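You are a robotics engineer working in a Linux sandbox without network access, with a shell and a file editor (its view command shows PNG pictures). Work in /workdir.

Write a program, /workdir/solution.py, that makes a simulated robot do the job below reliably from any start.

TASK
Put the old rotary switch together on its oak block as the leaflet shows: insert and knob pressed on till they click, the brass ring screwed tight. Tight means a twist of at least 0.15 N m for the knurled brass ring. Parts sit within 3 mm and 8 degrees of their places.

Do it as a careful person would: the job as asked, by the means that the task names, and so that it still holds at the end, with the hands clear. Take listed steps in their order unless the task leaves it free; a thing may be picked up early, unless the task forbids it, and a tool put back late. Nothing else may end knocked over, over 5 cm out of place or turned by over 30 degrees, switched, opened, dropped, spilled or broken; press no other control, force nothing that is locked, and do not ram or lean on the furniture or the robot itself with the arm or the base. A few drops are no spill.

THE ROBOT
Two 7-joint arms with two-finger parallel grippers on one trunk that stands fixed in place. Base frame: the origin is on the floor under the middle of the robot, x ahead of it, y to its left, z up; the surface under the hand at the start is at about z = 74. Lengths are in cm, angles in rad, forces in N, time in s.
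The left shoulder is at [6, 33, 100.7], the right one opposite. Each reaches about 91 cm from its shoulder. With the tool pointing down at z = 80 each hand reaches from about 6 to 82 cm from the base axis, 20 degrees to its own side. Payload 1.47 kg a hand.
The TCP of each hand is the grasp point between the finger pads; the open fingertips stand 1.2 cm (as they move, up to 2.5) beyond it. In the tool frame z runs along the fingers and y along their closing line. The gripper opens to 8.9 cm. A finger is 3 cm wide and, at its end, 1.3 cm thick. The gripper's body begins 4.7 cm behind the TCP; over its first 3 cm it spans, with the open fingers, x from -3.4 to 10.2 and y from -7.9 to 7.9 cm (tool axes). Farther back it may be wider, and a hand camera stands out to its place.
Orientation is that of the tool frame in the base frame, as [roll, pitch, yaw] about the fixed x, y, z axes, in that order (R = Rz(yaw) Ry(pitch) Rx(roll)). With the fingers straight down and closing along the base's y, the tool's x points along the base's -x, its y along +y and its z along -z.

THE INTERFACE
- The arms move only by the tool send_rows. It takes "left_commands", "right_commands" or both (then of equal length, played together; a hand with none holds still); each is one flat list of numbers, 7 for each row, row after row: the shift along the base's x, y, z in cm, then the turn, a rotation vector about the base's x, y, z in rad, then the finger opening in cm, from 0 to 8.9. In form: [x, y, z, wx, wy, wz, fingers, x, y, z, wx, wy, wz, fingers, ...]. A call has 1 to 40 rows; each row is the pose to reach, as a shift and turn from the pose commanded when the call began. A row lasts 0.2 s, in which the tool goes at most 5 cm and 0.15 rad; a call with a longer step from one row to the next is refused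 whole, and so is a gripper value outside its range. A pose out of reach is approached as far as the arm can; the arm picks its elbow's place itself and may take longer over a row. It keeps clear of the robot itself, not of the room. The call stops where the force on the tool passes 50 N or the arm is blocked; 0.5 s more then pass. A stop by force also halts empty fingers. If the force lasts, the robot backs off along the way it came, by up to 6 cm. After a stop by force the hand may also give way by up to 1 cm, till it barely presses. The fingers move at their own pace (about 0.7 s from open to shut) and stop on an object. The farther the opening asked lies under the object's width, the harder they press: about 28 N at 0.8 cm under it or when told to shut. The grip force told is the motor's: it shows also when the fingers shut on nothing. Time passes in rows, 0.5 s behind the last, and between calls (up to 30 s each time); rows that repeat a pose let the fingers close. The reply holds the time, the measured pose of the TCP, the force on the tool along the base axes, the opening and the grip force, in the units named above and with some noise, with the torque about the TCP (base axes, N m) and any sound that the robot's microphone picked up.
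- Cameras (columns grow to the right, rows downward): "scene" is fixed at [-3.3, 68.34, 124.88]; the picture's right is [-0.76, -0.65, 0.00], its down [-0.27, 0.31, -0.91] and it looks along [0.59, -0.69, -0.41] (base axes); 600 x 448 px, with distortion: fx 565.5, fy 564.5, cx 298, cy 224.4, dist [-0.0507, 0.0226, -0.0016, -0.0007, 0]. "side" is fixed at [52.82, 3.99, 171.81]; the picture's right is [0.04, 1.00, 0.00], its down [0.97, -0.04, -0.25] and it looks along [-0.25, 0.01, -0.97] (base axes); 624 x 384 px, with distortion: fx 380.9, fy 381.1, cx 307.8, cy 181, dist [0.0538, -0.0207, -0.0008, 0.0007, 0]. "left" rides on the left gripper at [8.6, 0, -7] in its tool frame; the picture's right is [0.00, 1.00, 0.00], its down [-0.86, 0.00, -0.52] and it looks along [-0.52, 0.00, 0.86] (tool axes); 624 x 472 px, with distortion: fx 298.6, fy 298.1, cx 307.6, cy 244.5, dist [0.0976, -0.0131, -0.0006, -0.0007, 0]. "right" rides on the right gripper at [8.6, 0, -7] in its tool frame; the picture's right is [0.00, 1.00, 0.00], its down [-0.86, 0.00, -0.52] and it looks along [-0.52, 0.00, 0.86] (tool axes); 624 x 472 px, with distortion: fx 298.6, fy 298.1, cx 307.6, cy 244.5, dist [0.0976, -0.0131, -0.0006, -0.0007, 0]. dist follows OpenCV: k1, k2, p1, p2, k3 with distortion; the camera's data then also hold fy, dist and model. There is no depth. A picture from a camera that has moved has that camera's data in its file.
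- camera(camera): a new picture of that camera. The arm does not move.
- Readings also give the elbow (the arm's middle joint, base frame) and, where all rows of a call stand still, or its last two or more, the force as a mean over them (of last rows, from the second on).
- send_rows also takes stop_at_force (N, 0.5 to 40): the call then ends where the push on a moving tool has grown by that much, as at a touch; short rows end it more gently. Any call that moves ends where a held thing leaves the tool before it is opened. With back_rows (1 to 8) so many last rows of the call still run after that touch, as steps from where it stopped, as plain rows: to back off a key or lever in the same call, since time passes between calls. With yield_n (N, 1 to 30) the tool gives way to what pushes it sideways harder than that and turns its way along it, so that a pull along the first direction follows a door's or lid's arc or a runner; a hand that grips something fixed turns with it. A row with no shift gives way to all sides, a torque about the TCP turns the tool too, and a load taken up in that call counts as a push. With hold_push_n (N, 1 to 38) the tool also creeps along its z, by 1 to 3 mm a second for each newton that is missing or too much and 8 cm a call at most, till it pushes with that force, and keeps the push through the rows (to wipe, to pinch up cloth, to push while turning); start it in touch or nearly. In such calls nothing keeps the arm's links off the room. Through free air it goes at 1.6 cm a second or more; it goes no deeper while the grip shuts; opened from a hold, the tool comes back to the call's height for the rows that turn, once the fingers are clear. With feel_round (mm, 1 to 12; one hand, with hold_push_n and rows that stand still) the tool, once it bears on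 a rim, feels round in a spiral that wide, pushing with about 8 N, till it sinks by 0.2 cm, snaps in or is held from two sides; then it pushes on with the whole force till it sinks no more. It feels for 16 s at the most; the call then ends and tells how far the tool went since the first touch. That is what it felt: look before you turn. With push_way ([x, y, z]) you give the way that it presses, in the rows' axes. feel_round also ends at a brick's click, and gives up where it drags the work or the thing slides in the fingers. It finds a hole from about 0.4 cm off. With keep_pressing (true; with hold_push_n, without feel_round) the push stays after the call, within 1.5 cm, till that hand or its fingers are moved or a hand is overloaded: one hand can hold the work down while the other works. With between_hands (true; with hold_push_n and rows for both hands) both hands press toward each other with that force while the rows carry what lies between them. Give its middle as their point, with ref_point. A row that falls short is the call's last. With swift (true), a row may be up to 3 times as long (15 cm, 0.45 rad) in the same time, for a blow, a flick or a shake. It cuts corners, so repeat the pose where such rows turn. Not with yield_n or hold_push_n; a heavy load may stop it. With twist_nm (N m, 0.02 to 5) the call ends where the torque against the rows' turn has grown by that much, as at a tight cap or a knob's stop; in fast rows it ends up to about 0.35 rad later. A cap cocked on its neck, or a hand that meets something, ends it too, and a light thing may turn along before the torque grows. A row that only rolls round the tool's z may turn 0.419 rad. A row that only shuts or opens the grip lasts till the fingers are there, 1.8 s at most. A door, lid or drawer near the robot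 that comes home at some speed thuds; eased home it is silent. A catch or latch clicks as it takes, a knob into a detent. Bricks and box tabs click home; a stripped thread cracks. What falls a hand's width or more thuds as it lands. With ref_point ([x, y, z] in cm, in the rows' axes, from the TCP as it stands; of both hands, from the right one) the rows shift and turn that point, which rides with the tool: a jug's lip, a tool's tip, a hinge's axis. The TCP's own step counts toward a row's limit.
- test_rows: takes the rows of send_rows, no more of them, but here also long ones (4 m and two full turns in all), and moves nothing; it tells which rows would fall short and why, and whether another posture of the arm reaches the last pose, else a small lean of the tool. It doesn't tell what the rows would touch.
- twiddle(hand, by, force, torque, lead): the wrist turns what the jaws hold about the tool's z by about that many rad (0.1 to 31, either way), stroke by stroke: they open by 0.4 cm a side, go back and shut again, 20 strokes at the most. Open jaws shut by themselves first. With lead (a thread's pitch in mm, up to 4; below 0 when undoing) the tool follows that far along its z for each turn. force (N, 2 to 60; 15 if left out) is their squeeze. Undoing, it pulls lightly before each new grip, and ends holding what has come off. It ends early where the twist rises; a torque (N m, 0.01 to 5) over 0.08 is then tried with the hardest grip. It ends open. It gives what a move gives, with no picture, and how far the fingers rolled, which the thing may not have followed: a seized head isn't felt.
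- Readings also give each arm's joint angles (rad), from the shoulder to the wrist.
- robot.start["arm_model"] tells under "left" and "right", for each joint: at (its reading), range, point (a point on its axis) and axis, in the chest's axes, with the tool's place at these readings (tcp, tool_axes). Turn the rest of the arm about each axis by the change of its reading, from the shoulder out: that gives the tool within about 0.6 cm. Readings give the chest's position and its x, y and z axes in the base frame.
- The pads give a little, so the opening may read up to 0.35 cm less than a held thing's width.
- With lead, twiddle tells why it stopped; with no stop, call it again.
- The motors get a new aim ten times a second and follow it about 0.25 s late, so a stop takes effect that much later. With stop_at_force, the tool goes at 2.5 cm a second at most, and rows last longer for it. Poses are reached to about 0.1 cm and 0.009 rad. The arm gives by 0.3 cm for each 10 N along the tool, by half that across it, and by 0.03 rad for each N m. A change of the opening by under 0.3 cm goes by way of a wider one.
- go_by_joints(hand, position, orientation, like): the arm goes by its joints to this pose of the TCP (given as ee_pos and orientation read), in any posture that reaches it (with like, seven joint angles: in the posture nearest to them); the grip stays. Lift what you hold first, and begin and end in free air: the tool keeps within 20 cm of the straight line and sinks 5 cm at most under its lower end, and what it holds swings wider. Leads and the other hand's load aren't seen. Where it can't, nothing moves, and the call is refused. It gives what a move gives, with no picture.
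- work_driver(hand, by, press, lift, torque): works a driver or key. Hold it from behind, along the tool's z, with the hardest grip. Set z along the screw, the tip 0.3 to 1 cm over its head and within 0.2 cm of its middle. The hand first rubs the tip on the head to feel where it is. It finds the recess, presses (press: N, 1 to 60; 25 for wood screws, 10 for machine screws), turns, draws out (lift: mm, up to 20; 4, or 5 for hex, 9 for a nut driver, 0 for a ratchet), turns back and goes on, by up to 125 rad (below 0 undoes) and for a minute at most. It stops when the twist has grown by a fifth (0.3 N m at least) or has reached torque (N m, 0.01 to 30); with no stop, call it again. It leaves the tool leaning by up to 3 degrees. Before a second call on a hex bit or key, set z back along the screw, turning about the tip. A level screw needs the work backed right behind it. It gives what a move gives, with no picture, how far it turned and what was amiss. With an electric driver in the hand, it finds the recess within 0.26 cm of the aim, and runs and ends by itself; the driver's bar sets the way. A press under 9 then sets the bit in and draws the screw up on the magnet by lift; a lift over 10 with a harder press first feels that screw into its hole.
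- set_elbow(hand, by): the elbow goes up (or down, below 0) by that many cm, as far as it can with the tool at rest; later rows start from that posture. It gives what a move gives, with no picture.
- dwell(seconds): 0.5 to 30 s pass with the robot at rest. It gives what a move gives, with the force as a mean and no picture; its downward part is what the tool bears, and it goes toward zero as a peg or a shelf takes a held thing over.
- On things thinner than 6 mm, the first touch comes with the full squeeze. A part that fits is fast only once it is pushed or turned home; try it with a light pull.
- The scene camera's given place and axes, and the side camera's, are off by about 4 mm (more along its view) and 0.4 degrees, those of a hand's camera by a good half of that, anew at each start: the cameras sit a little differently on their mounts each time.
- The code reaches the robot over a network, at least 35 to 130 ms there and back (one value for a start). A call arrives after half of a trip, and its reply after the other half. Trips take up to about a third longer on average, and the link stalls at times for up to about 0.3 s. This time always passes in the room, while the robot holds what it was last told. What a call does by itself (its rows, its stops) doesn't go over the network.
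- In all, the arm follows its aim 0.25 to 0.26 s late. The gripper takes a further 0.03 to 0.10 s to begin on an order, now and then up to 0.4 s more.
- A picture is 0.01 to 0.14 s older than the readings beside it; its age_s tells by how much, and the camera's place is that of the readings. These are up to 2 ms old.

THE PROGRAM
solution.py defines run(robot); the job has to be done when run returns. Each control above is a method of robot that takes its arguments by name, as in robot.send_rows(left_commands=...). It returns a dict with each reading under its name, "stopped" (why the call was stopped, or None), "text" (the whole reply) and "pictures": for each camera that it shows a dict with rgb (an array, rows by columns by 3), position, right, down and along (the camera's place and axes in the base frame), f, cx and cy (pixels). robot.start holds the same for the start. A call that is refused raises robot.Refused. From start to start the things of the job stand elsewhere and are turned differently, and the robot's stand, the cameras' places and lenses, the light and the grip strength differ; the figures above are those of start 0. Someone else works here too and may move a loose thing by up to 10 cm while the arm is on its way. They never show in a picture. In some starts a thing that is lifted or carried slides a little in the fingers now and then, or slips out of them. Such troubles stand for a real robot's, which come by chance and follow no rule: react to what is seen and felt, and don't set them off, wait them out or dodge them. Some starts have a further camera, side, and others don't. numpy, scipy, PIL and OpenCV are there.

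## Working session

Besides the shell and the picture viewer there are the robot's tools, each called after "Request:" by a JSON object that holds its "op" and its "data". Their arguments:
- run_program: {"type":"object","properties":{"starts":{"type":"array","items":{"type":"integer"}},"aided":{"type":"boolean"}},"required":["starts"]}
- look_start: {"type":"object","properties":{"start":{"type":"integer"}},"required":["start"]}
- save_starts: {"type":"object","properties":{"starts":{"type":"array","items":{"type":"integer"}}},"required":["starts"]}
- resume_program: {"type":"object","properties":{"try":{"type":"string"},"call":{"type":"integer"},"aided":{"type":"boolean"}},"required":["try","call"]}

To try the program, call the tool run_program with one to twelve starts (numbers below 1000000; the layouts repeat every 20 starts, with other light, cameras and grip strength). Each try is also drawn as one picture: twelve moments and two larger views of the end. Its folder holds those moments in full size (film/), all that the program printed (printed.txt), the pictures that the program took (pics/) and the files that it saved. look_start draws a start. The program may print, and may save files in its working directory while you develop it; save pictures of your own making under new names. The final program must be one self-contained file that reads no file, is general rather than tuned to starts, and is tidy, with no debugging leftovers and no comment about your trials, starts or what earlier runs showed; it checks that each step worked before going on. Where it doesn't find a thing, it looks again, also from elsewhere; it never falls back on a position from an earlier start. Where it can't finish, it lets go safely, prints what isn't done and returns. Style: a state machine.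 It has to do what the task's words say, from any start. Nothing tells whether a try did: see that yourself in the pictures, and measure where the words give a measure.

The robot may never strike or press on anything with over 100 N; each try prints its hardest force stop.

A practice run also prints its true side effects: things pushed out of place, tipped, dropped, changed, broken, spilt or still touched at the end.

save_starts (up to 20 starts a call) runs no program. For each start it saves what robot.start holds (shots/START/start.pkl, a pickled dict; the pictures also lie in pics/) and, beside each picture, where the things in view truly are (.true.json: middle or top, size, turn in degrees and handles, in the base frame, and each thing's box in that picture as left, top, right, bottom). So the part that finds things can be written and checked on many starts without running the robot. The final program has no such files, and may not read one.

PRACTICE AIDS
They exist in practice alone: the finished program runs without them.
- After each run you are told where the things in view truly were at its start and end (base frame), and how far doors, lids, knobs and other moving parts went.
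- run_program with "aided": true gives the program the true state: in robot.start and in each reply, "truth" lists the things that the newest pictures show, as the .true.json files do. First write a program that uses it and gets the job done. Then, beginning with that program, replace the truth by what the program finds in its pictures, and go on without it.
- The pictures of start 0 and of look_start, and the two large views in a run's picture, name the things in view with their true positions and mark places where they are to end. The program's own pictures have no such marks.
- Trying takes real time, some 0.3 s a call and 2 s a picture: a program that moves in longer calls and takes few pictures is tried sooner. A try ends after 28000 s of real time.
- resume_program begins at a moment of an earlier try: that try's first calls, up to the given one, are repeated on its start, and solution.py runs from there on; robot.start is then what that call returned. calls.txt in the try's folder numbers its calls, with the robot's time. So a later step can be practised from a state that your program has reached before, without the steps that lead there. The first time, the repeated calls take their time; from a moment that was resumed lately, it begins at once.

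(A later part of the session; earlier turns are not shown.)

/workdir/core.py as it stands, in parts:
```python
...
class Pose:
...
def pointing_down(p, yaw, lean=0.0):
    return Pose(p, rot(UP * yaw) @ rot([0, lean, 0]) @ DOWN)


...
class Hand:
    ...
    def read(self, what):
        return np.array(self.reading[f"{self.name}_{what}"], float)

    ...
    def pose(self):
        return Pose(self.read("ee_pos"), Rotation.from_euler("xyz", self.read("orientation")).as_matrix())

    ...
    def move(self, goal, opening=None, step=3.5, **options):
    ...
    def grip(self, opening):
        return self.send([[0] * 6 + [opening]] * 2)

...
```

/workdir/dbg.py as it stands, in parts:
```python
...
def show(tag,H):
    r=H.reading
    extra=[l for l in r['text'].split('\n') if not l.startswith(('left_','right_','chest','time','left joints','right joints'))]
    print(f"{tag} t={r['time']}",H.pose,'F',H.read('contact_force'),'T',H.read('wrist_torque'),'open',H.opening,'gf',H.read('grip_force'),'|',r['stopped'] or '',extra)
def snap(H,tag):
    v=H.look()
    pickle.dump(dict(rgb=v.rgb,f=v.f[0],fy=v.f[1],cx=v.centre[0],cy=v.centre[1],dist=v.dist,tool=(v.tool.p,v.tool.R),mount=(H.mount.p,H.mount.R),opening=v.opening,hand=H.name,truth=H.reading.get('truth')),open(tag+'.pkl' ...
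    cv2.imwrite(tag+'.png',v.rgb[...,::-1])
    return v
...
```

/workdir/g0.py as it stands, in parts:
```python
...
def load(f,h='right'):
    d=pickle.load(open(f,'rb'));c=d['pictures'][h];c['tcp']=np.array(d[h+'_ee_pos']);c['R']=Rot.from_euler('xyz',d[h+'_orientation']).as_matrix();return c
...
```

View /workdir/tmp/a.png

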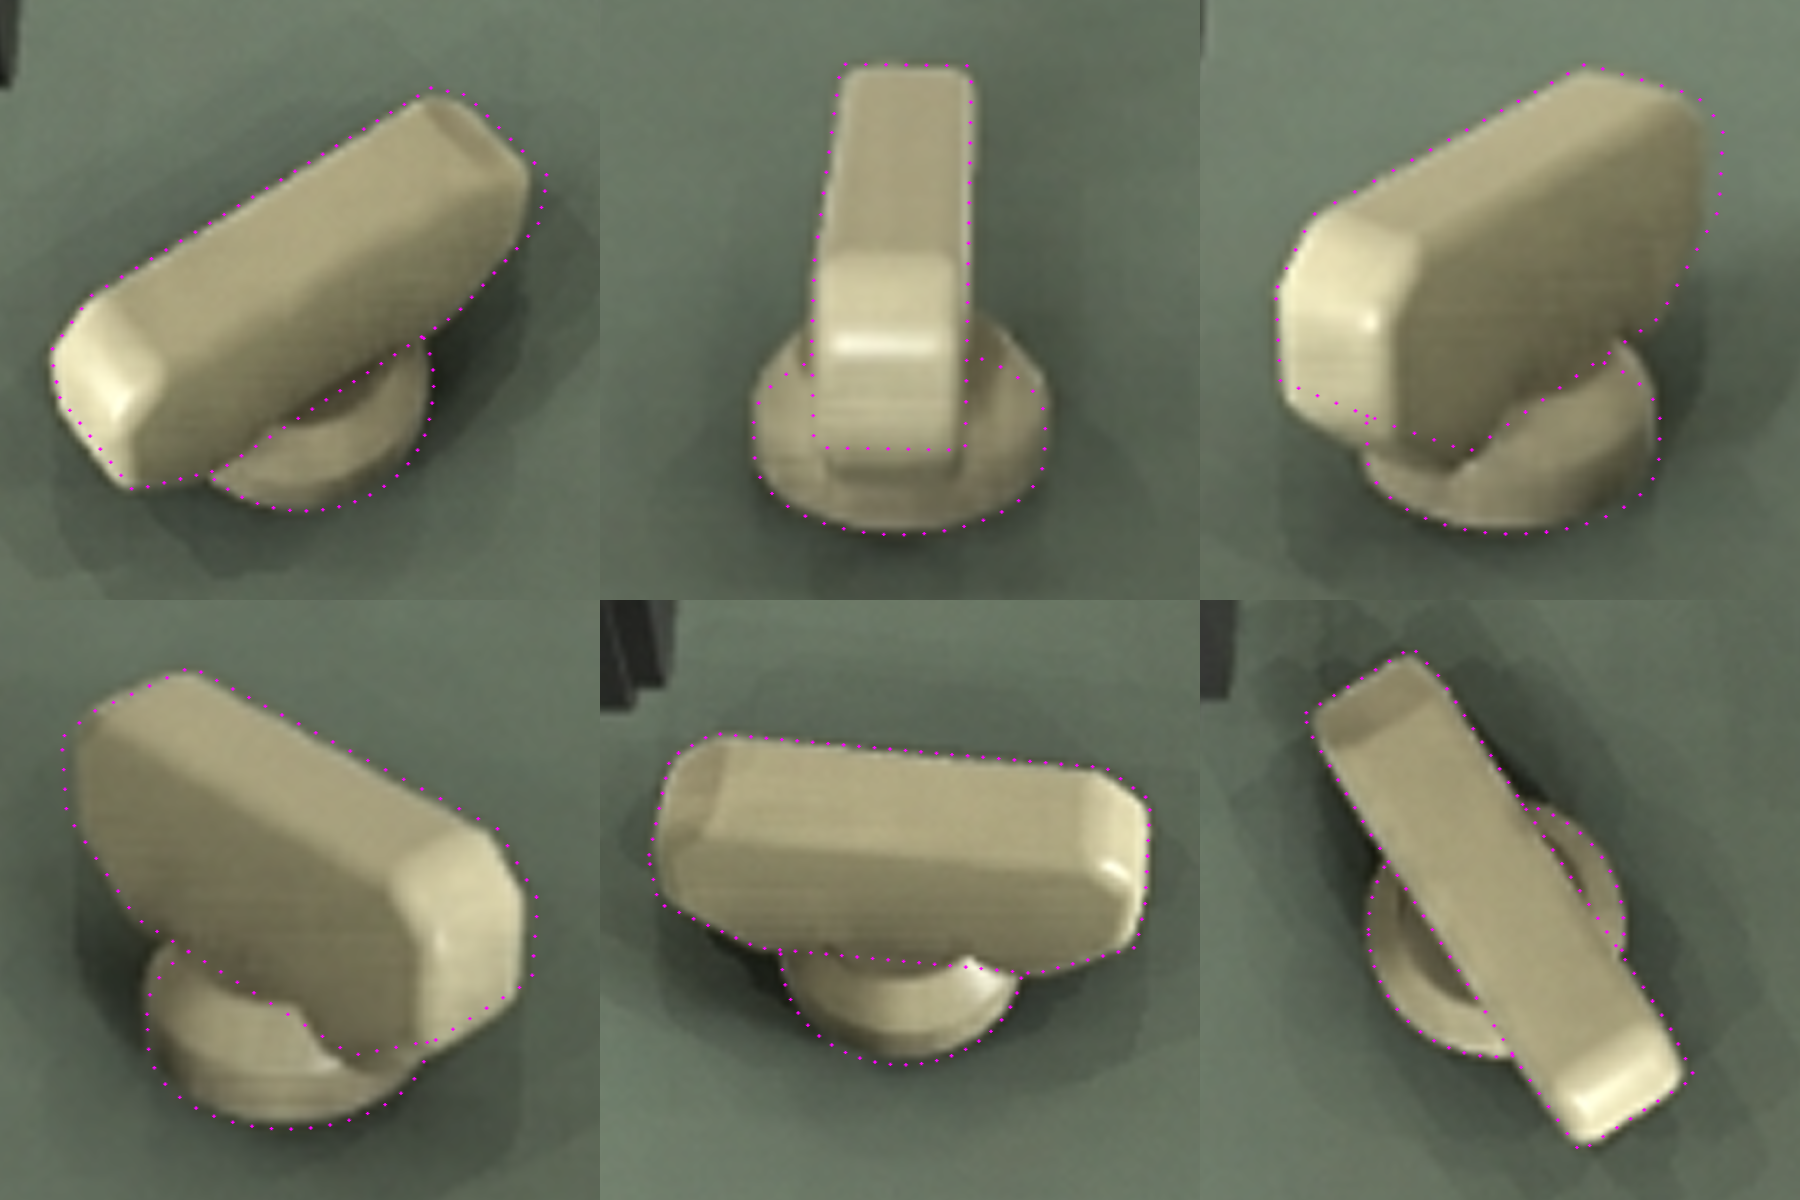

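```bash
cd /workdir && ls -la && cat core.py
```

```text
total 112
drwxr-xr-x  7 agent agent  4096 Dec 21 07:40 .
drwxr-xr-x 22 root  root   4096 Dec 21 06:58 ..
-rw-r--r--  1 agent agent 13857 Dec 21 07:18 core.py
-rw-r--r--  1 agent agent  2204 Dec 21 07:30 dbg.py
-rw-r--r--  1 agent agent  3028 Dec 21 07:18 exp1.py
-rw-r--r--  1 agent agent  1866 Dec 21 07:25 exp2.py
-rw-r--r--  1 agent agent   813 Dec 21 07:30 exp3.py
-rw-r--r--  1 agent agent  8344 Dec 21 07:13 fit0.py
-rw-r--r--  1 agent agent   986 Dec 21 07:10 g0.py
-rw-r--r--  1 agent agent  1520 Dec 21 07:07 lib0.py
-rw-r--r--  1 agent agent   574 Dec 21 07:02 mont.py
-rw-r--r--  1 agent agent  1231 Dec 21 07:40 off.py
drwxr-xr-x  2 agent agent  4096 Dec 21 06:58 pics
drwxr-xr-x  8 agent agent  4096 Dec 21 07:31 runs
drwxr-xr-x 22 agent agent  4096 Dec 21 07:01 shots
-rw-r--r--  1 agent agent 16874 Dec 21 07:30 solution.py
drwxr-xr-x  3 agent agent  4096 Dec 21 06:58 start0
-rw-r--r--  1 agent agent  1123 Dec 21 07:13 t1.py
drwxr-xr-x  2 agent agent  4096 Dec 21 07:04 tmp
import cv2
import numpy as np
from scipy.ndimage import gaussian_filter1d
from scipy.spatial import ConvexHull
from scipy.spatial.transform import Rotation

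TABLE = 74.0
DOWN = np.diag([-1.0, 1.0, -1.0])
UP = np.array([0.0, 0.0, 1.0])
WRIST_RANGE = 2.65


def rot(vector):
    return Rotation.from_rotvec(vector).as_matrix()


def rotvec(matrix):
    return Rotation.from_matrix(matrix).as_rotvec()


def wrap(angle, period=2 * np.pi):
    return (angle + period / 2) % period - period / 2


class Pose:
    def __init__(self, p=(0, 0, 0), R=np.eye(3)):
        self.p, self.R = np.array(p, float), np.array(R, float)

    def __matmul__(self, other):
        return Pose(self.p + self.R @ other.p, self.R @ other.R)

    def __call__(self, points):
        return np.asarray(points) @ self.R.T + self.p

    def inverse(self):
        return Pose(-self.R.T @ self.p, self.R.T)

    def shifted(self, by):
        return Pose(self.p + by, self.R)

    @property
    def yaw(self):
        return float(np.arctan2(-self.R[0, 1], self.R[1, 1]))

    @property
    def tilt(self):
        return float(np.arccos(min(1.0, abs(self.R[2, 2]))))

    def __repr__(self):
        return f"<{np.round(self.p, 3)} yaw {np.degrees(self.yaw):.1f} z {np.round(np.degrees(self.R[:2, 2]), 1)}>"


def upright(p, yaw=0.0):
    return Pose(p, rot(UP * yaw))


def pointing_down(p, yaw, lean=0.0):
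    return Pose(p, rot(UP * yaw) @ rot([0, lean, 0]) @ DOWN)


def lathe(profile, x=0.0, facets=48):
    a = np.arange(facets) * 2 * np.pi / facets
    return np.vstack([np.c_[x + r * np.cos(a), r * np.sin(a), np.full(facets, z)] for r, z in profile])


def box(xs, ys, zs):
    return np.array([[x, y, z] for x in xs for y in ys for z in zs], float)


class Piece:
    def __init__(self, points, colour, traced=True, hole=False):
        self.points, self.colour, self.traced, self.hole = points, colour, traced, hole
        self.planes = None if hole else np.unique(ConvexHull(points).equations.round(6), axis=0)

    def hides(self, eye, points):
        a = self.planes[:, :3] @ eye + self.planes[:, 3] + 0.012
        b = (points - eye) @ self.planes[:, :3].T
        t = -a / np.where(abs(b) < 1e-9, 1e-9, b)
        return np.where(b < 0, t, 0).max(1) < np.minimum(np.where(b >= 0, t, 1).min(1), 0.995)


def hole(radius, z, x=0.0):
    return Piece(lathe([(radius, z)], x, 32), "hole", hole=True)


def block_shape():
    body = np.vstack([box((-3.4, 11.8), (-2.77, 2.77), (0.13, 1.87)), box((-3.27, 11.67), (-2.9, 2.9), (0.13, 1.87)),
                      box((-3.27, 11.67), (-2.77, 2.77), (0, 2.0))])
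    pin = [(0.19, 2.0), (0.19, 2.8), (0.15, 2.98), (0.06, 3.1)]
    return [Piece(body, "oak"), hole(0.49, 2.0), Piece(box((3.9, 12.0), (-0.5, 0.5), (2.0, 3.0)), "steel", False),
            *(Piece(lathe(pin, x, 12), "brass") for x in (-1.5, 1.5))]


def insert_shape():
    blade = np.vstack([box((-0.35, 0.35), (-0.14, 0.14), (3.62, 4.7)), box((-0.23, 0.23), (-0.04, 0.04), (4.89,))])
    return [Piece(lathe([(2.25, 0), (2.3, 0.05), (2.3, 1.53), (2.25, 1.58)]), "white"),
            Piece(lathe([(1.1, 1.58), (1.1, 2.3)]), "white", False),
            Piece(lathe([(0.69, 2.3), (0.69, 3.62)]), "brass"), Piece(blade, "steel"),
            hole(0.228, 1.58, -1.51), hole(0.228, 1.58, 1.51)]


def cover_shape():
    dome = [(1.5 + 1.13 * np.cos(t), 1.42 + 1.28 * np.sin(t)) for t in np.linspace(0, np.pi / 2, 7)]
    return [Piece(lathe([(2.7, 0)] + dome), "brown"), hole(0.748, 2.7)]


def ring_shape():
    return [Piece(lathe([(1.24, 0), (1.297, 0.06), (1.297, 0.84), (1.24, 0.9)]), "brass"), hole(0.728, 0.9)]


def knob_shape():
    side = [(1.2, 0.8), (2.0, 1.4), (2.0, 2.1), (1.6, 2.5)]
    wing = np.vstack([box((-x, x), (-0.5, 0.5), (z,)) for x, z in side])
    return [Piece(wing, "cream"), Piece(lathe([(1.1, 0), (1.1, 0.3)]), "cream")]


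SHAPES = {"block": block_shape(), "insert": insert_shape(), "cover": cover_shape(), "ring": ring_shape(),
          "knob": knob_shape()}


def fingertip(opening):
    return np.sqrt(5.5 ** 2 - (opening / 2 - 0.9) ** 2) - 3.0


def finger_shape(opening):
    pieces, tip, inner = [], fingertip(opening), opening / 2
    for s in (-1, 1):
        pad = box((-1.6, 1.6), (s * (inner - 0.08), s * (inner + 1.5)), (tip - 5.5, tip + 0.1))
        link = np.vstack([box((-2, 2), (s * inner, s * (inner + 3.4)), (tip - 6, tip - 4.4)),
                          box((-2, 2), (s * 1.0, s * 6.0), (-6,))])
        pieces += [Piece(pad, "black", False), Piece(link, "black", False)]
    return pieces


class View:
    def __init__(self, picture, hand, tool, opening):
        self.rgb, self.hand, self.tool, self.opening = picture["rgb"], hand, tool, opening
        self.f = np.array([picture["f"], picture.get("fy", picture["f"])])
        self.centre = np.array([picture["cx"], picture["cy"]])
        self.dist = np.array(picture.get("dist", np.zeros(5)), float)
        r, g, b = self.rgb.astype(np.float32).transpose(2, 0, 1)
        self.channels = np.dstack([(r + g + b) / 3, 2 * (r - g), g - b])
        self.fingers = finger_shape(opening)

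    @property
    def camera(self):
        return self.tool @ self.hand.mount

    def pixels(self, local):
        x, y = (local[:, :2] / np.maximum(local[:, 2:], 0.1)).T
        k1, k2, p1, p2, k3 = self.dist
        r2 = np.minimum(x * x + y * y, 3.0)
        s = 1 + r2 * (k1 + r2 * (k2 + r2 * k3))
        bent = np.c_[x * s + 2 * p1 * x * y + p2 * (r2 + 2 * x * x), y * s + p1 * (r2 + 2 * y * y) + 2 * p2 * x * y]
        return bent * self.f + self.centre

    def project(self, points):
        return self.pixels(self.camera.inverse()(np.atleast_2d(points)))

    def inside(self, uv, margin=4):
        size = np.array(self.rgb.shape[1::-1])
        return ((uv > margin) & (uv < size - 1 - margin)).all(1)

    def hidden(self, points, bodies, own=None):
        out = np.zeros(len(points), bool)
        for pieces, pose in [(self.fingers, self.tool)] + [(SHAPES[n], p) for n, p in bodies.items()]:
            back = pose.inverse()
            eye, local = back(self.camera.p), back(points)
            for piece in pieces:
                if not piece.hole and piece is not own:
                    out |= piece.hides(eye, local)
        return out

    def outline(self, name, bodies, step=2.5):
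        pose, found = bodies[name], []
        to_camera = self.camera.inverse() @ pose
        for piece in SHAPES[name]:
            if not piece.traced:
                continue
            local = to_camera(piece.points)
            flat = (local[:, :2] / np.maximum(local[:, 2:], 0.1) * self.f).astype(np.float32)
            a = cv2.convexHull(flat, returnPoints=False).ravel()
            b = np.roll(a, -1)
            length = np.linalg.norm(flat[b] - flat[a], axis=1)
            run = np.r_[0, np.cumsum(length)]
            at = np.arange(0.5, min(run[-1], 3000), step)
            k = np.searchsorted(run, at, "right") - 1
            along = piece.points[b[k]] - piece.points[a[k]]
            points = piece.points[a[k]] + along * ((at - run[k]) / length[k])[:, None]
            along /= np.linalg.norm(along, axis=1, keepdims=True)
            found.append(np.c_[points, along][~self.hidden(pose(points), bodies, piece)])
        points, along = np.hsplit(np.vstack(found), 2)
        uv = self.pixels(to_camera(points))
        t = self.pixels(to_camera(points + 0.01 * along)) - uv
        t /= np.linalg.norm(t, axis=1, keepdims=True) + 1e-9
        keep = self.inside(uv)
        return points[keep], uv[keep], np.c_[t[:, 1], -t[:, 0]][keep]

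    def edges(self, uv, normal, reach):
        s = np.arange(-reach - 2, reach + 2.01, 0.5)
        across = uv[:, None] + s[:, None] * normal[:, None]
        side = np.c_[-normal[:, 1], normal[:, 0]][:, None]
        profile = sum(cv2.remap(self.channels, (across + k * side).astype(np.float32), None, cv2.INTER_CUBIC,
                                borderMode=cv2.BORDER_REPLICATE) for k in (-1, 0, 1)) / 3
        slope = 2 * np.linalg.norm(gaussian_filter1d(profile, 1.2, axis=1, order=1), axis=2)
        peak = np.zeros(slope.shape, bool)
        peak[:, 4:-4] = (slope[:, 4:-4] >= slope[:, 3:-5]) & (slope[:, 4:-4] > slope[:, 5:-3])
        score = np.where(peak, slope * np.exp(-0.5 * (s / reach) ** 2), 0)
        i, row = np.clip(score.argmax(1), 1, len(s) - 2), np.arange(len(uv))
        a, b, c = slope[row, i - 1], slope[row, i], slope[row, i + 1]
        return s[i] + 0.25 * (a - c) / np.minimum(a - 2 * b + c, -1e-6), score.max(1) > 3


ON_TABLE = (1.0, 1.0, 1e-4, 1e-4, 1e-4, 0.5)


def fit(views, names, bodies, freedom=ON_TABLE, reaches=(8, 5, 3, 2), calibrate=False, axes=np.eye(3)):
    """Move the named bodies as one until their outlines lie on the pictures' edges."""
    bodies, hand = dict(bodies), views[0].hand
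    prior = 1 / np.r_[freedom, [0.4] * 3, [0.006] * 3][:12 if calibrate else 6] ** 2
    moved, quality = np.zeros(len(prior)), 0.0
    for reach in reaches:
        matches, count = [], 0
        for view in views:
            for name in names:
                points, uv, normal = view.outline(name, bodies)
                if len(points):
                    offset, seen = view.edges(uv, normal, reach)
                    matches.append((view, name, points[seen], (uv + offset[:, None] * normal)[seen], normal[seen]))
                    count += len(points)
        if count < 20:
            return bodies, 0.0
        for _ in range(4):
            pivot, rows, errors = bodies[names[0]].p, [], []
            for view, name, points, target, normal in matches:
                camera, world = view.camera, bodies[name](points)
                local = camera.inverse()(world)
                uv = view.pixels(local)
                g = np.stack([((view.pixels(local + e) - uv) * normal).sum(1) for e in np.eye(3) * 1e-4], 1) / 1e-4
                w = g @ camera.R.T
                rows.append(np.c_[w @ axes, np.cross(world - pivot, w) @ axes, -g, np.cross(g, local)])
                errors.append(((uv - target) * normal).sum(1))
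            J, error = np.vstack(rows)[:, :len(prior)], np.concatenate(errors)
            weight = 1 / (1 + (error / max(0.4, reach / 5)) ** 2)
            step = -np.linalg.solve(J.T @ (J * weight[:, None]) + np.diag(prior), J.T @ (weight * error) + prior * moved)
            moved += step
            turn = rot(axes @ step[3:6])
            motion = Pose(pivot + axes @ step[:3] - turn @ pivot, turn)
            bodies.update({name: motion @ bodies[name] for name in names})
            if calibrate:
                hand.mount = hand.mount @ Pose(step[6:9], rot(step[9:]))
            quality = float((abs(error) < 1.0).sum() / count)
    return bodies, quality


class Hand:
    def __init__(self, robot, name):
        self.robot, self.name, self.reading = robot, name, robot.start
        self.side = 1 if name == "left" else -1
        self.shoulder = np.array(robot.start["arm_model"][name]["point"][0][:2])
        self.asked = min(8.9, self.opening)
        picture = robot.start["pictures"][name]
        axes = Rotation.from_matrix(np.c_[picture["right"], picture["down"], picture["along"]]).as_matrix()
        self.mount = self.pose.inverse() @ Pose(picture["position"], axes)

    def read(self, what):
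        return np.array(self.reading[f"{self.name}_{what}"], float)

    @property
    def pose(self):
        return Pose(self.read("ee_pos"), Rotation.from_euler("xyz", self.read("orientation")).as_matrix())

    @property
    def opening(self):
        return float(self.read("opening"))

    def bearing(self, p):
        return float(np.arctan2(p[1] - self.shoulder[1], p[0] - self.shoulder[0]))

    def wrist(self, pose):
        return wrap(pose.yaw - self.bearing(pose.p) - np.pi)

    @property
    def wrist_now(self):
        joint = self.side * self.read("joint angles")[6]
        return joint + wrap(self.wrist(self.pose) - joint)

    def send(self, rows, **options):
        flat = [float(v) for row in rows for v in row]
        self.reading = self.robot.send_rows(**{self.name + "_commands": flat}, **options)
        self.asked = flat[-1]
        return self.reading

    def move(self, goal, opening=None, step=3.5, **options):
        start, opening = self.pose, self.asked if opening is None else opening
        w0, w1 = self.wrist_now, self.wrist(goal)
        lean0, lean1 = (rotvec(rot(-UP * q.yaw) @ q.R @ DOWN) for q in (start, goal))

        def between(t):
            p = start.p + t * (goal.p - start.p)
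            yaw = self.bearing(p) + np.pi + w0 + t * (w1 - w0)
            return Pose(p, rot(UP * yaw) @ rot(lean0 + t * (lean1 - lean0)) @ DOWN)

        fine = [between(t) for t in np.linspace(0, 1, 21)]
        turn = max(np.linalg.norm(rotvec(b.R @ a.R.T)) for a, b in zip(fine, fine[1:])) * 20
        n = int(max(np.linalg.norm(goal.p - start.p) / step, turn / 0.135)) + 1
        path = [between(t) for t in np.linspace(0, 1, n + 1)[1:]] + [goal]
        base = start
        for i in range(0, len(path), 22):
            part = path[i:i + 22]
            if self.send([[*(q.p - base.p), *rotvec(q.R @ base.R.T), opening] for q in part], **options)["stopped"]:
                break
            base = part[-1]
        return self.reading

    def settle(self, goal, within=0.02, tries=4):
        for _ in range(tries):
            shift, turn = goal.p - self.pose.p, rotvec(goal.R @ self.pose.R.T)
            if np.linalg.norm(shift[:2]) < within and abs(shift[2]) < 3 * within and np.linalg.norm(turn) < within / 4:
                break
            self.send([[*shift, *turn, self.asked]] * 2)

    def grip(self, opening):
        return self.send([[0] * 6 + [opening]] * 2)

    def look(self):
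        picture = self.robot.camera(camera=self.name)["pictures"][self.name]
        return View(picture, self, self.pose, self.opening)
```

```bash
cd /workdir && cat dbg.py && echo ------- && cat exp1.py && echo ------- && cat exp3.py && echo ---- && cat off.py && cat mont.py
```

```text
import pickle
NAMES={'oak switch block':'block','porcelain switch insert':'insert','round switch cover':'cover','knurled brass ring':'ring','cream wing knob':'knob'}
def true_poses(r):
    o={}
    for t in r['truth']:
        if t['name'] in NAMES:
            n=NAMES[t['name']];a=np.radians(t['yaw']);c=np.array(t['centre'],float);c[2]=t['foot_top_z'][0]
            if n=='block': c[:2]-=4.3*np.array([np.cos(a),np.sin(a)])
            o[n]=upright(c,a)
    return o
def show(tag,H):
    r=H.reading
    extra=[l for l in r['text'].split('\n') if not l.startswith(('left_','right_','chest','time','left joints','right joints'))]
    print(f"{tag} t={r['time']}",H.pose,'F',H.read('contact_force'),'T',H.read('wrist_torque'),'open',H.opening,'gf',H.read('grip_force'),'|',r['stopped'] or '',extra)
def snap(H,tag):
    v=H.look()
    pickle.dump(dict(rgb=v.rgb,f=v.f[0],fy=v.f[1],cx=v.centre[0],cy=v.centre[1],dist=v.dist,tool=(v.tool.p,v.tool.R),mount=(H.mount.p,H.mount.R),opening=v.opening,hand=H.name,truth=H.reading.get('truth')),open(tag+'.pkl','wb'))
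    cv2.imwrite(tag+'.png',v.rgb[...,::-1])
    return v
def pick_yaw(H,p,yaws,near=0.0):
    ok=[y for y in yaws if abs(H.wrist(pointing_down(p,y)))<WRIST_RANGE]
    return min(ok,key=lambda y:abs(wrap(y-near)))
def aim(H,c,yaw,lean,dist):
    q=pointing_down([0,0,0],yaw,lean)
    return Pose(np.array(c)-q(H.mount([0,0,dist])),q.R)
def calibrate(H,B):
    c=B['block']([1.5,0,2]);V=[]
    s=np.sign(H.wrist_now)
    for i,(w,lean,d) in enumerate([(2.5,0,19),(1.5,.35,22),(0.2,0,18),(1.2,-.25,18)]):
        H.move(aim(H,c,H.bearing(c)+np.pi+s*w,lean,d));V.append(snap(H,f'cal{i}'))
    m0=H.mount
    B,q=fit(V,['block'],B,freedom=(1,1,.003,1e-4,1e-4,.5),reaches=(14,10,6,4,3,2),calibrate=True)
    d=m0.inverse()@H.mount
    print('cal',q,np.round(d.p,3),np.round(rotvec(d.R),4),B['block'])
    return B
def resumed(robot):
    s=dict(robot.start)
    s['arm_model']={'left':{'point':[[6,33,0]]},'right':{'point':[[6,-33,0]]}}
    s['pictures']={h:robot.camera(camera=h)['pictures'][h] for h in('left','right')}
    if 'right_ee_pos' not in s: s.update({k:v for k,v in robot.dwell(seconds=.5).items() if k!='pictures'})
    robot.start=s
-------

GRIP={'insert':(4.6,.35),'cover':(5.4,.35),'ring':(2.6,.2),'knob':(1.0,1.0)}
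SEAT={'insert':2.0,'cover':2.0,'ring':4.7,'knob':5.6}
def fetch(H,B,n,off=0):
    w,tipz=GRIP[n]
    yaws=[B[n].yaw+off,B[n].yaw+off+np.pi] if n in('insert','knob') else list(np.arange(0,6.28,.2))
    y=pick_yaw(H,B[n].p,yaws)
    H.move(pointing_down([*H.pose.p[:2],88],H.pose.yaw));
    H.move(pointing_down([*B[n].p[:2],88],y),w+2.4)
    H.move(pointing_down([*B[n].p[:2],83],y))
    v=snap(H,n+'_pre');B,q=fit([v],[n],B);print(n,'fit',q,B[n])
    if n in('insert','knob'): y=y+wrap(B[n].yaw+off-y,np.pi)
    g=pointing_down([*B[n].p[:2],TABLE+tipz+fingertip(w)],y)
    H.move(g.shifted([0,0,.6]));H.settle(g);show('at grasp',H);print('goal',g)
    H.grip(max(0,w-1.5));show('gripped',H)
    v=snap(H,n+'_grip');B,q=fit([v],[n],B);print(n,'fit',q,B[n])
    held=H.pose.inverse()@B[n];print('held',held)
    H.move(H.pose.shifted([0,0,9]));show('lifted',H)
    return B,held
def hover(H,B,n,held,on,clear):
    by=B['block'].yaw
    yaws=[by+np.pi/2,by-np.pi/2] if n=='insert' else [by,by+np.pi]
    y=pick_yaw(H,B['block'].p,yaws)
    g=pointing_down([*B['block'].p[:2],H.pose.p[2]],y)
    H.move(g)
    g.p[2]=TABLE+clear+held.p[2];H.move(g);H.settle(g)
    v=snap(H,n+'_hover');B[n]=H.pose@held
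    B,q=fit([v],on,B);print('target',q,B['block'])
    B,q=fit([v],[n],B,freedom=(1,.05,1,.01,.3,.3),axes=H.pose.R);h2=H.pose.inverse()@B[n];print('held 6dof',q,h2)
    B[n]=H.pose@held
    B,q=fit([v],[n],B);held=H.pose.inverse()@B[n];print('held 3dof',q,held)
    dy=wrap(B['block'].yaw-B[n].yaw,np.pi) if n in('insert','knob') else 0
    g=pointing_down([0,0,0],H.pose.yaw+dy);g.p=B['block']([0,0,SEAT[n]])-g(held.p)
    return B,g
def run(robot):
    L=Hand(robot,'left');H=Hand(robot,'right')
    B=true_poses(robot.start)
    L.move(pointing_down([32,33,104],-.7));print(L.read('joint angles'),L.read('elbow'))
    B=calibrate(H,B)
    on=['block']
    for n,clear,pre in [('insert',6,1.4),('cover',8,3.2),('ring',8,1.3),('knob',8.5,1.6)]:
        B,held=fetch(H,B,n,np.pi/2 if n=='insert' else 0)
        B,g=hover(H,B,n,held,on,clear)
        H.move(g.shifted([0,0,pre]));H.settle(g.shifted([0,0,pre]));show('pre',H);print('goal',g)
        for k in range(int(pre/.2)+5):
            H.send([[0,0,-.1,0,0,0,H.asked]]+[[0,0,-.2,0,0,0,H.asked]]*3);show(f' d={H.pose.p[2]-g.p[2]:.2f}',H)
            if H.read('contact_force')[2]>(25 if n in('insert','knob') else 6):break
        snap(H,n+'_down')
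        if n=='ring':
            H.send([[0,0,.15,0,0,0,H.asked]]*2)
            for k in range(3):
                H.reading=robot.twiddle(hand=H.name,by=25,force=15,torque=.2,lead=1.5);show('tw',H);snap(H,f'tw{k}')
                print(true_poses(H.reading))
                H.asked=H.opening
                if 'twist' in H.reading['text']:break
        H.grip(GRIP[n][0]+1.5);show('open',H)
        H.move(H.pose.shifted([0,0,6]));v=snap(H,n+'_done');print(true_poses(H.reading))
        B[n]=B['block']@upright([0,0,SEAT[n]]);on.append(n)
-------

def tr(H):
    t={NAMES[x['name']]:(x['centre'],x['yaw'],x['tilt']) for x in H.reading['truth'] if x['name'] in NAMES}
    print('      ',{k:t.get(k) for k in('block','cover','ring')})
def run(robot):
    resumed(robot)
    H=Hand(robot,'right')
    show('start',H);print(H.read('joint angles'),H.wrist_now);tr(H)
    z=H.pose.p[2]
    c=true_poses(H.reading)['ring'].p
    for stroke in range(3):
        g=pointing_down([c[0],c[1],81.45],H.bearing(c)+np.pi+2.2)
        H.grip(4.0);H.move(g.shifted([0,0,.1]));H.settle(g);H.grip(0);show('gripped',H);tr(H)
        H.send([[0,0,0,0,0,0,0]]*8,hold_push_n=15);show('pushed',H);tr(H)
        for k in range(16):
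            H.send([[0,0,0,0,0,-.1,0],[0,0,0,0,0,-.2,0],[0,0,0,0,0,-.2,0]]);show(f'turn{k}',H);tr(H)
            if 'crack' in H.reading['text']:return
----
import pickle,glob,sys,os
import numpy as np,cv2
from mont import mont
class FH:
    def __init__(s,m): s.mount=m
def loadv(M,f,hand=None):
    d=pickle.load(open(f,'rb'))
    h=hand or FH(M.Pose(*d['mount']))
    v=M.View(d,h,M.Pose(*d['tool']),d['opening']);v.truth=d.get('truth');v.d=d
    return v
NAMES={'oak switch block':'block','porcelain switch insert':'insert','round switch cover':'cover','knurled brass ring':'ring','cream wing knob':'knob'}
def tposes(M,truth):
    o={}
    for t in truth:
        if t['name'] in NAMES:
            n=NAMES[t['name']];a=np.radians(t['yaw']);c=np.array(t['centre'],float);c[2]=t['foot_top_z'][0]
            if n=='block': c[:2]-=4.3*np.array([np.cos(a),np.sin(a)])
            o[n]=M.upright(c,a)
    return o
def draw(v,names,B,n=450,pad=16):
    u=np.vstack([v.outline(k,B)[1] for k in names])
    if not len(u): return np.zeros((n,n,3),np.uint8)
    lo=u.min(0);hi=u.max(0);m=(lo+hi)/2;k=n/((hi-lo).max()+pad)
    A=np.array([[k,0,n/2-k*m[0]],[0,k,n/2-k*m[1]]])
    im=cv2.warpAffine(np.ascontiguousarray(v.rgb[...,::-1]),A,(n,n),flags=cv2.INTER_CUBIC)
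    for q in u: cv2.circle(im,tuple(np.round((A@[*q,1])*8).astype(int).tolist()),9,(255,0,255),-1,cv2.LINE_AA,3)
    return im
import sys,cv2,numpy as np
def mont(ims,cols,w=None):
    H=max(i.shape[0] for i in ims);W=max(i.shape[1] for i in ims)
    rows=(len(ims)+cols-1)//cols
    o=np.zeros((rows*H,cols*W,3),np.uint8)
    for k,i in enumerate(ims):
        if i.ndim==2:i=cv2.cvtColor(i,cv2.COLOR_GRAY2BGR)
        o[k//cols*H:k//cols*H+i.shape[0],k%cols*W:k%cols*W+i.shape[1]]=i
    if w: o=cv2.resize(o,(w,int(o.shape[0]*w/o.shape[1])),interpolation=cv2.INTER_AREA)
    return o
if __name__=='__main__':
    cv2.imwrite(sys.argv[1],mont([cv2.imread(f) for f in sys.argv[3:]],int(sys.argv[2])))
```

View /workdir/start0/pics/000_scene.png

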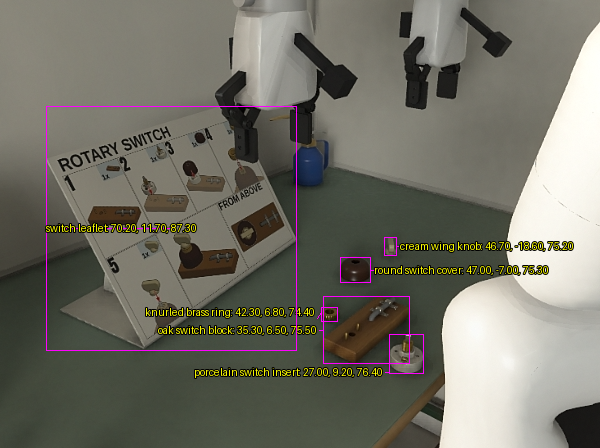

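View /workdir/start0/pics/000_right.png

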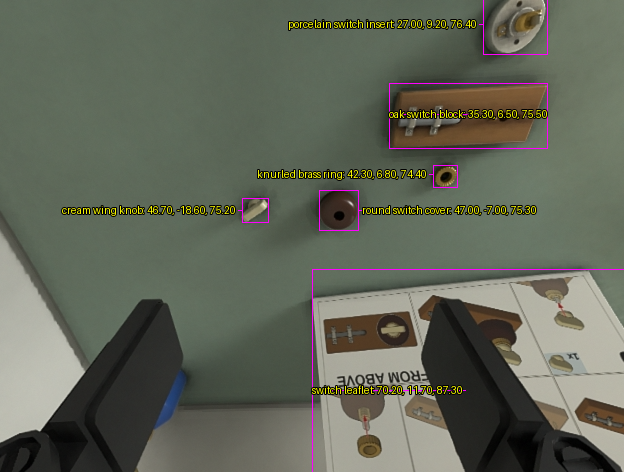

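```bash
cd /workdir && ls shots/0 shots/0/pics && python -c "
import pickle,json,glob
import numpy as np
for s in range(20):
    d=pickle.load(open(f'shots/{s}/start.pkl','rb'))
    T={}
    for f in glob.glob(f'shots/{s}/pics/*.true.json'):
        j=json.load(open(f))
        things=j if isinstance(j,list) else j.get('things',j)
        for t in things: T[t['name']]=t
    print(s,list(d['pictures']),np.round(d['left_ee_pos']),np.round(d['right_ee_pos']))
    print('   ',{k[:14]:(np.round(t['centre'][:2]).astype(int).tolist(),round(t.get('yaw',0))) for k,t in T.items()})
"
```

```text
shots/0:
pics
start.pkl

shots/0/pics:
000_left.json
000_left.png
000_left.true.json
000_right.json
000_right.png
000_right.true.json
000_scene.json
000_scene.png
000_scene.true.json
000_side.json
000_side.png
000_side.true.json
0 ['scene', 'right', 'left', 'side'] [ 42.  19. 105.] [ 37. -11. 107.]
    {'oak switch blo': ([35, 6], -89), 'round switch c': ([47, -7], -103), 'porcelain swit': ([27, 9], 18), 'knurled brass ': ([42, 7], -22), 'cream wing kno': ([47, -19], 126), 'switch leaflet': ([70, 12], -81)}
1 ['scene', 'right', 'left', 'side'] [ 45.  10. 103.] [ 38. -27. 107.]
    {'oak switch blo': ([42, -4], -29), 'round switch c': ([42, -18], -92), 'porcelain swit': ([39, 8], -94), 'knurled brass ': ([30, 0], 71), 'cream wing kno': ([31, -15], 178), 'switch leaflet': ([69, 8], -94)}
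2 ['scene', 'right', 'left', 'side'] [ 35.  17. 109.] [ 45. -21.  99.]
    {'oak switch blo': ([52, 6], 68), 'round switch c': ([45, -20], 96), 'porcelain swit': ([40, -8], 20), 'knurled brass ': ([50, 21], -42), 'cream wing kno': ([38, 2], -109), 'switch leaflet': ([77, -6], -80)}
3 ['scene', 'right', 'left', 'side'] [ 57.  34. 100.] [ 37. -14. 109.]
    {'oak switch blo': ([51, -7], -14), 'round switch c': ([57, 7], 157), 'porcelain swit': ([59, 24], 143), 'knurled brass ': ([31, 30], -167), 'cream wing kno': ([38, -15], -56), 'porcelain fuse': ([54, 59], 90), 'two-hole fuse ': ([40, 56], -8), 'switch leaflet': ([75, 8], -88)}
4 ['scene', 'right', 'left', 'side'] [ 50.   2. 108.] [ 41. -34. 109.]
    {'oak switch blo': ([53, -15], -80), 'round switch c': ([42, -36], -94), 'porcelain swit': ([36, -8], -18), 'knurled brass ': ([36, 7], 171), 'cream wing kno': ([41, -17], 142), 'switch leaflet': ([73, -8], -100)}
5 ['scene', 'right', 'left', 'side'] [ 39.   4. 109.] [ 44. -30. 103.]
    {'oak switch blo': ([32, -6], -83), 'round switch c': ([33, -23], -30), 'porcelain swit': ([40, -1], 131), 'knurled brass ': ([50, -25], -104), 'cream wing kno': ([40, -10], -92), 'switch leaflet': ([64, 1], -93)}
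6 ['scene', 'right', 'left', 'side'] [ 39.   7. 109.] [ 38. -26. 109.]
    {'oak switch blo': ([41, -6], 101), 'round switch c': ([45, -26], -176), 'porcelain swit': ([52, 5], 90), 'knurled brass ': ([52, -17], 51), 'cream wing kno': ([53, -24], -178), 'switch leaflet': ([69, -21], -83)}
7 ['scene', 'right', 'left', 'side'] [ 45.  10. 100.] [ 48. -34. 102.]
    {'oak switch blo': ([48, -9], 65), 'round switch c': ([47, -25], -19), 'porcelain swit': ([41, 6], -90), 'knurled brass ': ([52, 4], 2), 'cream wing kno': ([31, -2], -6), 'switch leaflet': ([73, 6], -94), 'two-hole fuse ': ([40, 46], -8)}
8 ['scene', 'right', 'left', 'side'] [ 44.  15. 103.] [ 42. -20. 102.]
    {'oak switch blo': ([39, -20], 52), 'round switch c': ([47, 1], 136), 'porcelain swit': ([38, 14], -161), 'knurled brass ': ([57, 22], -32), 'cream wing kno': ([39, 0], -114), 'switch leaflet': ([73, 8], -87)}
9 ['scene', 'right', 'left', 'side'] [ 42.  19. 102.] [ 41. -21. 103.]
    {'oak switch blo': ([53, 4], -139), 'round switch c': ([39, -6], -75), 'porcelain swit': ([37, 4], 124), 'knurled brass ': ([31, -12], -177), 'cream wing kno': ([31, 0], 97), 'two-hole fuse ': ([40, 51], -8), 'switch leaflet': ([74, -8], -95), 'porcelain fuse': ([54, 54], 90)}
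10 ['scene', 'right', 'left', 'side'] [ 50.   8. 108.] [ 36. -28. 109.]
    {'oak switch blo': ([35, -4], 163), 'round switch c': ([28, -18], 52), 'porcelain swit': ([53, 13], 77), 'knurled brass ': ([45, -19], 39), 'cream wing kno': ([52, -18], 146), 'switch leaflet': ([71, -5], -86)}
11 ['scene', 'right', 'left', 'side'] [ 39.  -4. 109.] [ 39. -41. 105.]
    {'oak switch blo': ([39, -38], -130), 'round switch c': ([53, -19], -27), 'porcelain swit': ([42, -16], -44), 'knurled brass ': ([48, -7], 8), 'cream wing kno': ([66, -32], 37), 'switch leaflet': ([73, -3], -98)}
12 ['scene', 'right', 'left', 'side'] [ 39.   7. 105.] [ 46. -38. 100.]
    {'oak switch blo': ([41, -16], 61), 'round switch c': ([48, -33], 60), 'porcelain swit': ([55, -13], 7), 'knurled brass ': ([58, -4], -102), 'cream wing kno': ([52, -6], 131), 'switch leaflet': ([75, -7], -92)}
13 ['scene', 'right', 'left', 'side'] [ 42.  20. 107.] [ 38. -10. 107.]
    {'oak switch blo': ([43, 11], 121), 'round switch c': ([34, -14], -86), 'porcelain swit': ([56, 11], -43), 'knurled brass ': ([30, 11], -23), 'cream wing kno': ([53, -13], -33), 'switch leaflet': ([76, 9], -76)}
14 ['scene', 'right', 'left', 'side'] [ 46.  -1. 106.] [ 43. -47. 102.]
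    {'oak switch blo': ([35, -40], 1), 'round switch c': ([28, -29], 146), 'porcelain swit': ([32, 10], 77), 'knurled brass ': ([37, -10], 154), 'cream wing kno': ([40, -19], 10), 'switch leaflet': ([64, -17], -75)}
15 ['scene', 'right', 'left', 'side'] [ 39.  26. 108.] [ 38.  -8. 107.]
    {'oak switch blo': ([44, 20], -145), 'round switch c': ([50, 0], -108), 'porcelain swit': ([29, -1], 119), 'knurled brass ': ([26, 15], -115), 'cream wing kno': ([35, -12], -101), 'switch leaflet': ([70, 3], -90), 'two-hole fuse ': ([35, 56], -8)}
16 ['scene', 'right', 'left', 'side'] [ 43.  18. 103.] [ 37. -13. 107.]
    {'oak switch blo': ([33, 1], -99), 'round switch c': ([38, -19], -172), 'porcelain swit': ([47, 8], 35), 'knurled brass ': ([32, 13], 149), 'cream wing kno': ([42, -11], 124), 'switch leaflet': ([70, -1], -83), 'two-hole fuse ': ([35, 46], -8), 'porcelain fuse': ([49, 49], 90)}
17 ['scene', 'right', 'left', 'side'] [ 39.   6. 108.] [ 36. -29. 109.]
    {'oak switch blo': ([54, -13], -26), 'round switch c': ([40, -32], -102), 'porcelain swit': ([53, 4], -1), 'knurled brass ': ([39, 6], 97), 'cream wing kno': ([39, -8], 145)}
18 ['scene', 'right', 'left', 'side'] [ 44.  14. 104.] [ 42. -19. 107.]
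    {'oak switch blo': ([44, -16], 73), 'round switch c': ([32, -15], 77), 'porcelain swit': ([38, 24], 135), 'knurled brass ': ([35, 8], 155), 'cream wing kno': ([48, 8], 3), 'switch leaflet': ([70, -3], -94)}
19 ['scene', 'right', 'left', 'side'] [45. 12. 99.] [ 46. -25.  98.]
    {'oak switch blo': ([44, -5], -84), 'round switch c': ([53, -4], 0), 'porcelain swit': ([42, 12], -132), 'knurled brass ': ([56, -13], 71), 'cream wing kno': ([32, -14], 156), 'switch leaflet': ([73, -11], -90), 'two-hole fuse ': ([40, 46], -8), 'porcelain fuse': ([54, 49], 90)}
```

```bash
cd /workdir && cat > exp4.py <<'E'

def run(robot):
    L=Hand(robot,'left');H=Hand(robot,'right')
    print(robot.start['arm_model']['left']);print({k:v for k,v in robot.start.items() if k not in('pictures','arm_model','text','truth')})
    print(robot.start['truth'][:2])
    c=np.array([42,-12,100.])
    q=pointing_down([0,0,0],-np.pi/2,-1.02)
    L.move(pointing_down([36,30,104],-.9))
    L.move(Pose(c-q(L.mount([0,0,34])),q.R));show('L',L);print(L.read('joint angles'),L.read('elbow'))
    k=0
    for yaw in(0,-np.pi/2):
        H.move(pointing_down([42,-12,92],yaw))
        for o in(0,3.6):
            H.grip(o);L.reading=H.reading;snap(L,f'g{k}');pickle.dump((H.pose.p,H.pose.R,H.opening),open(f'h{k}.pk','wb'));k+=1
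    print(robot.test_rows(left_commands=[30,-60,-10,0,0,0,4]))
    print(robot.test_rows(left_commands=[3,-6,-1,0,0,0,4]))
E
cat core.py dbg.py exp4.py > solution.py
```

```text
(no output)
```

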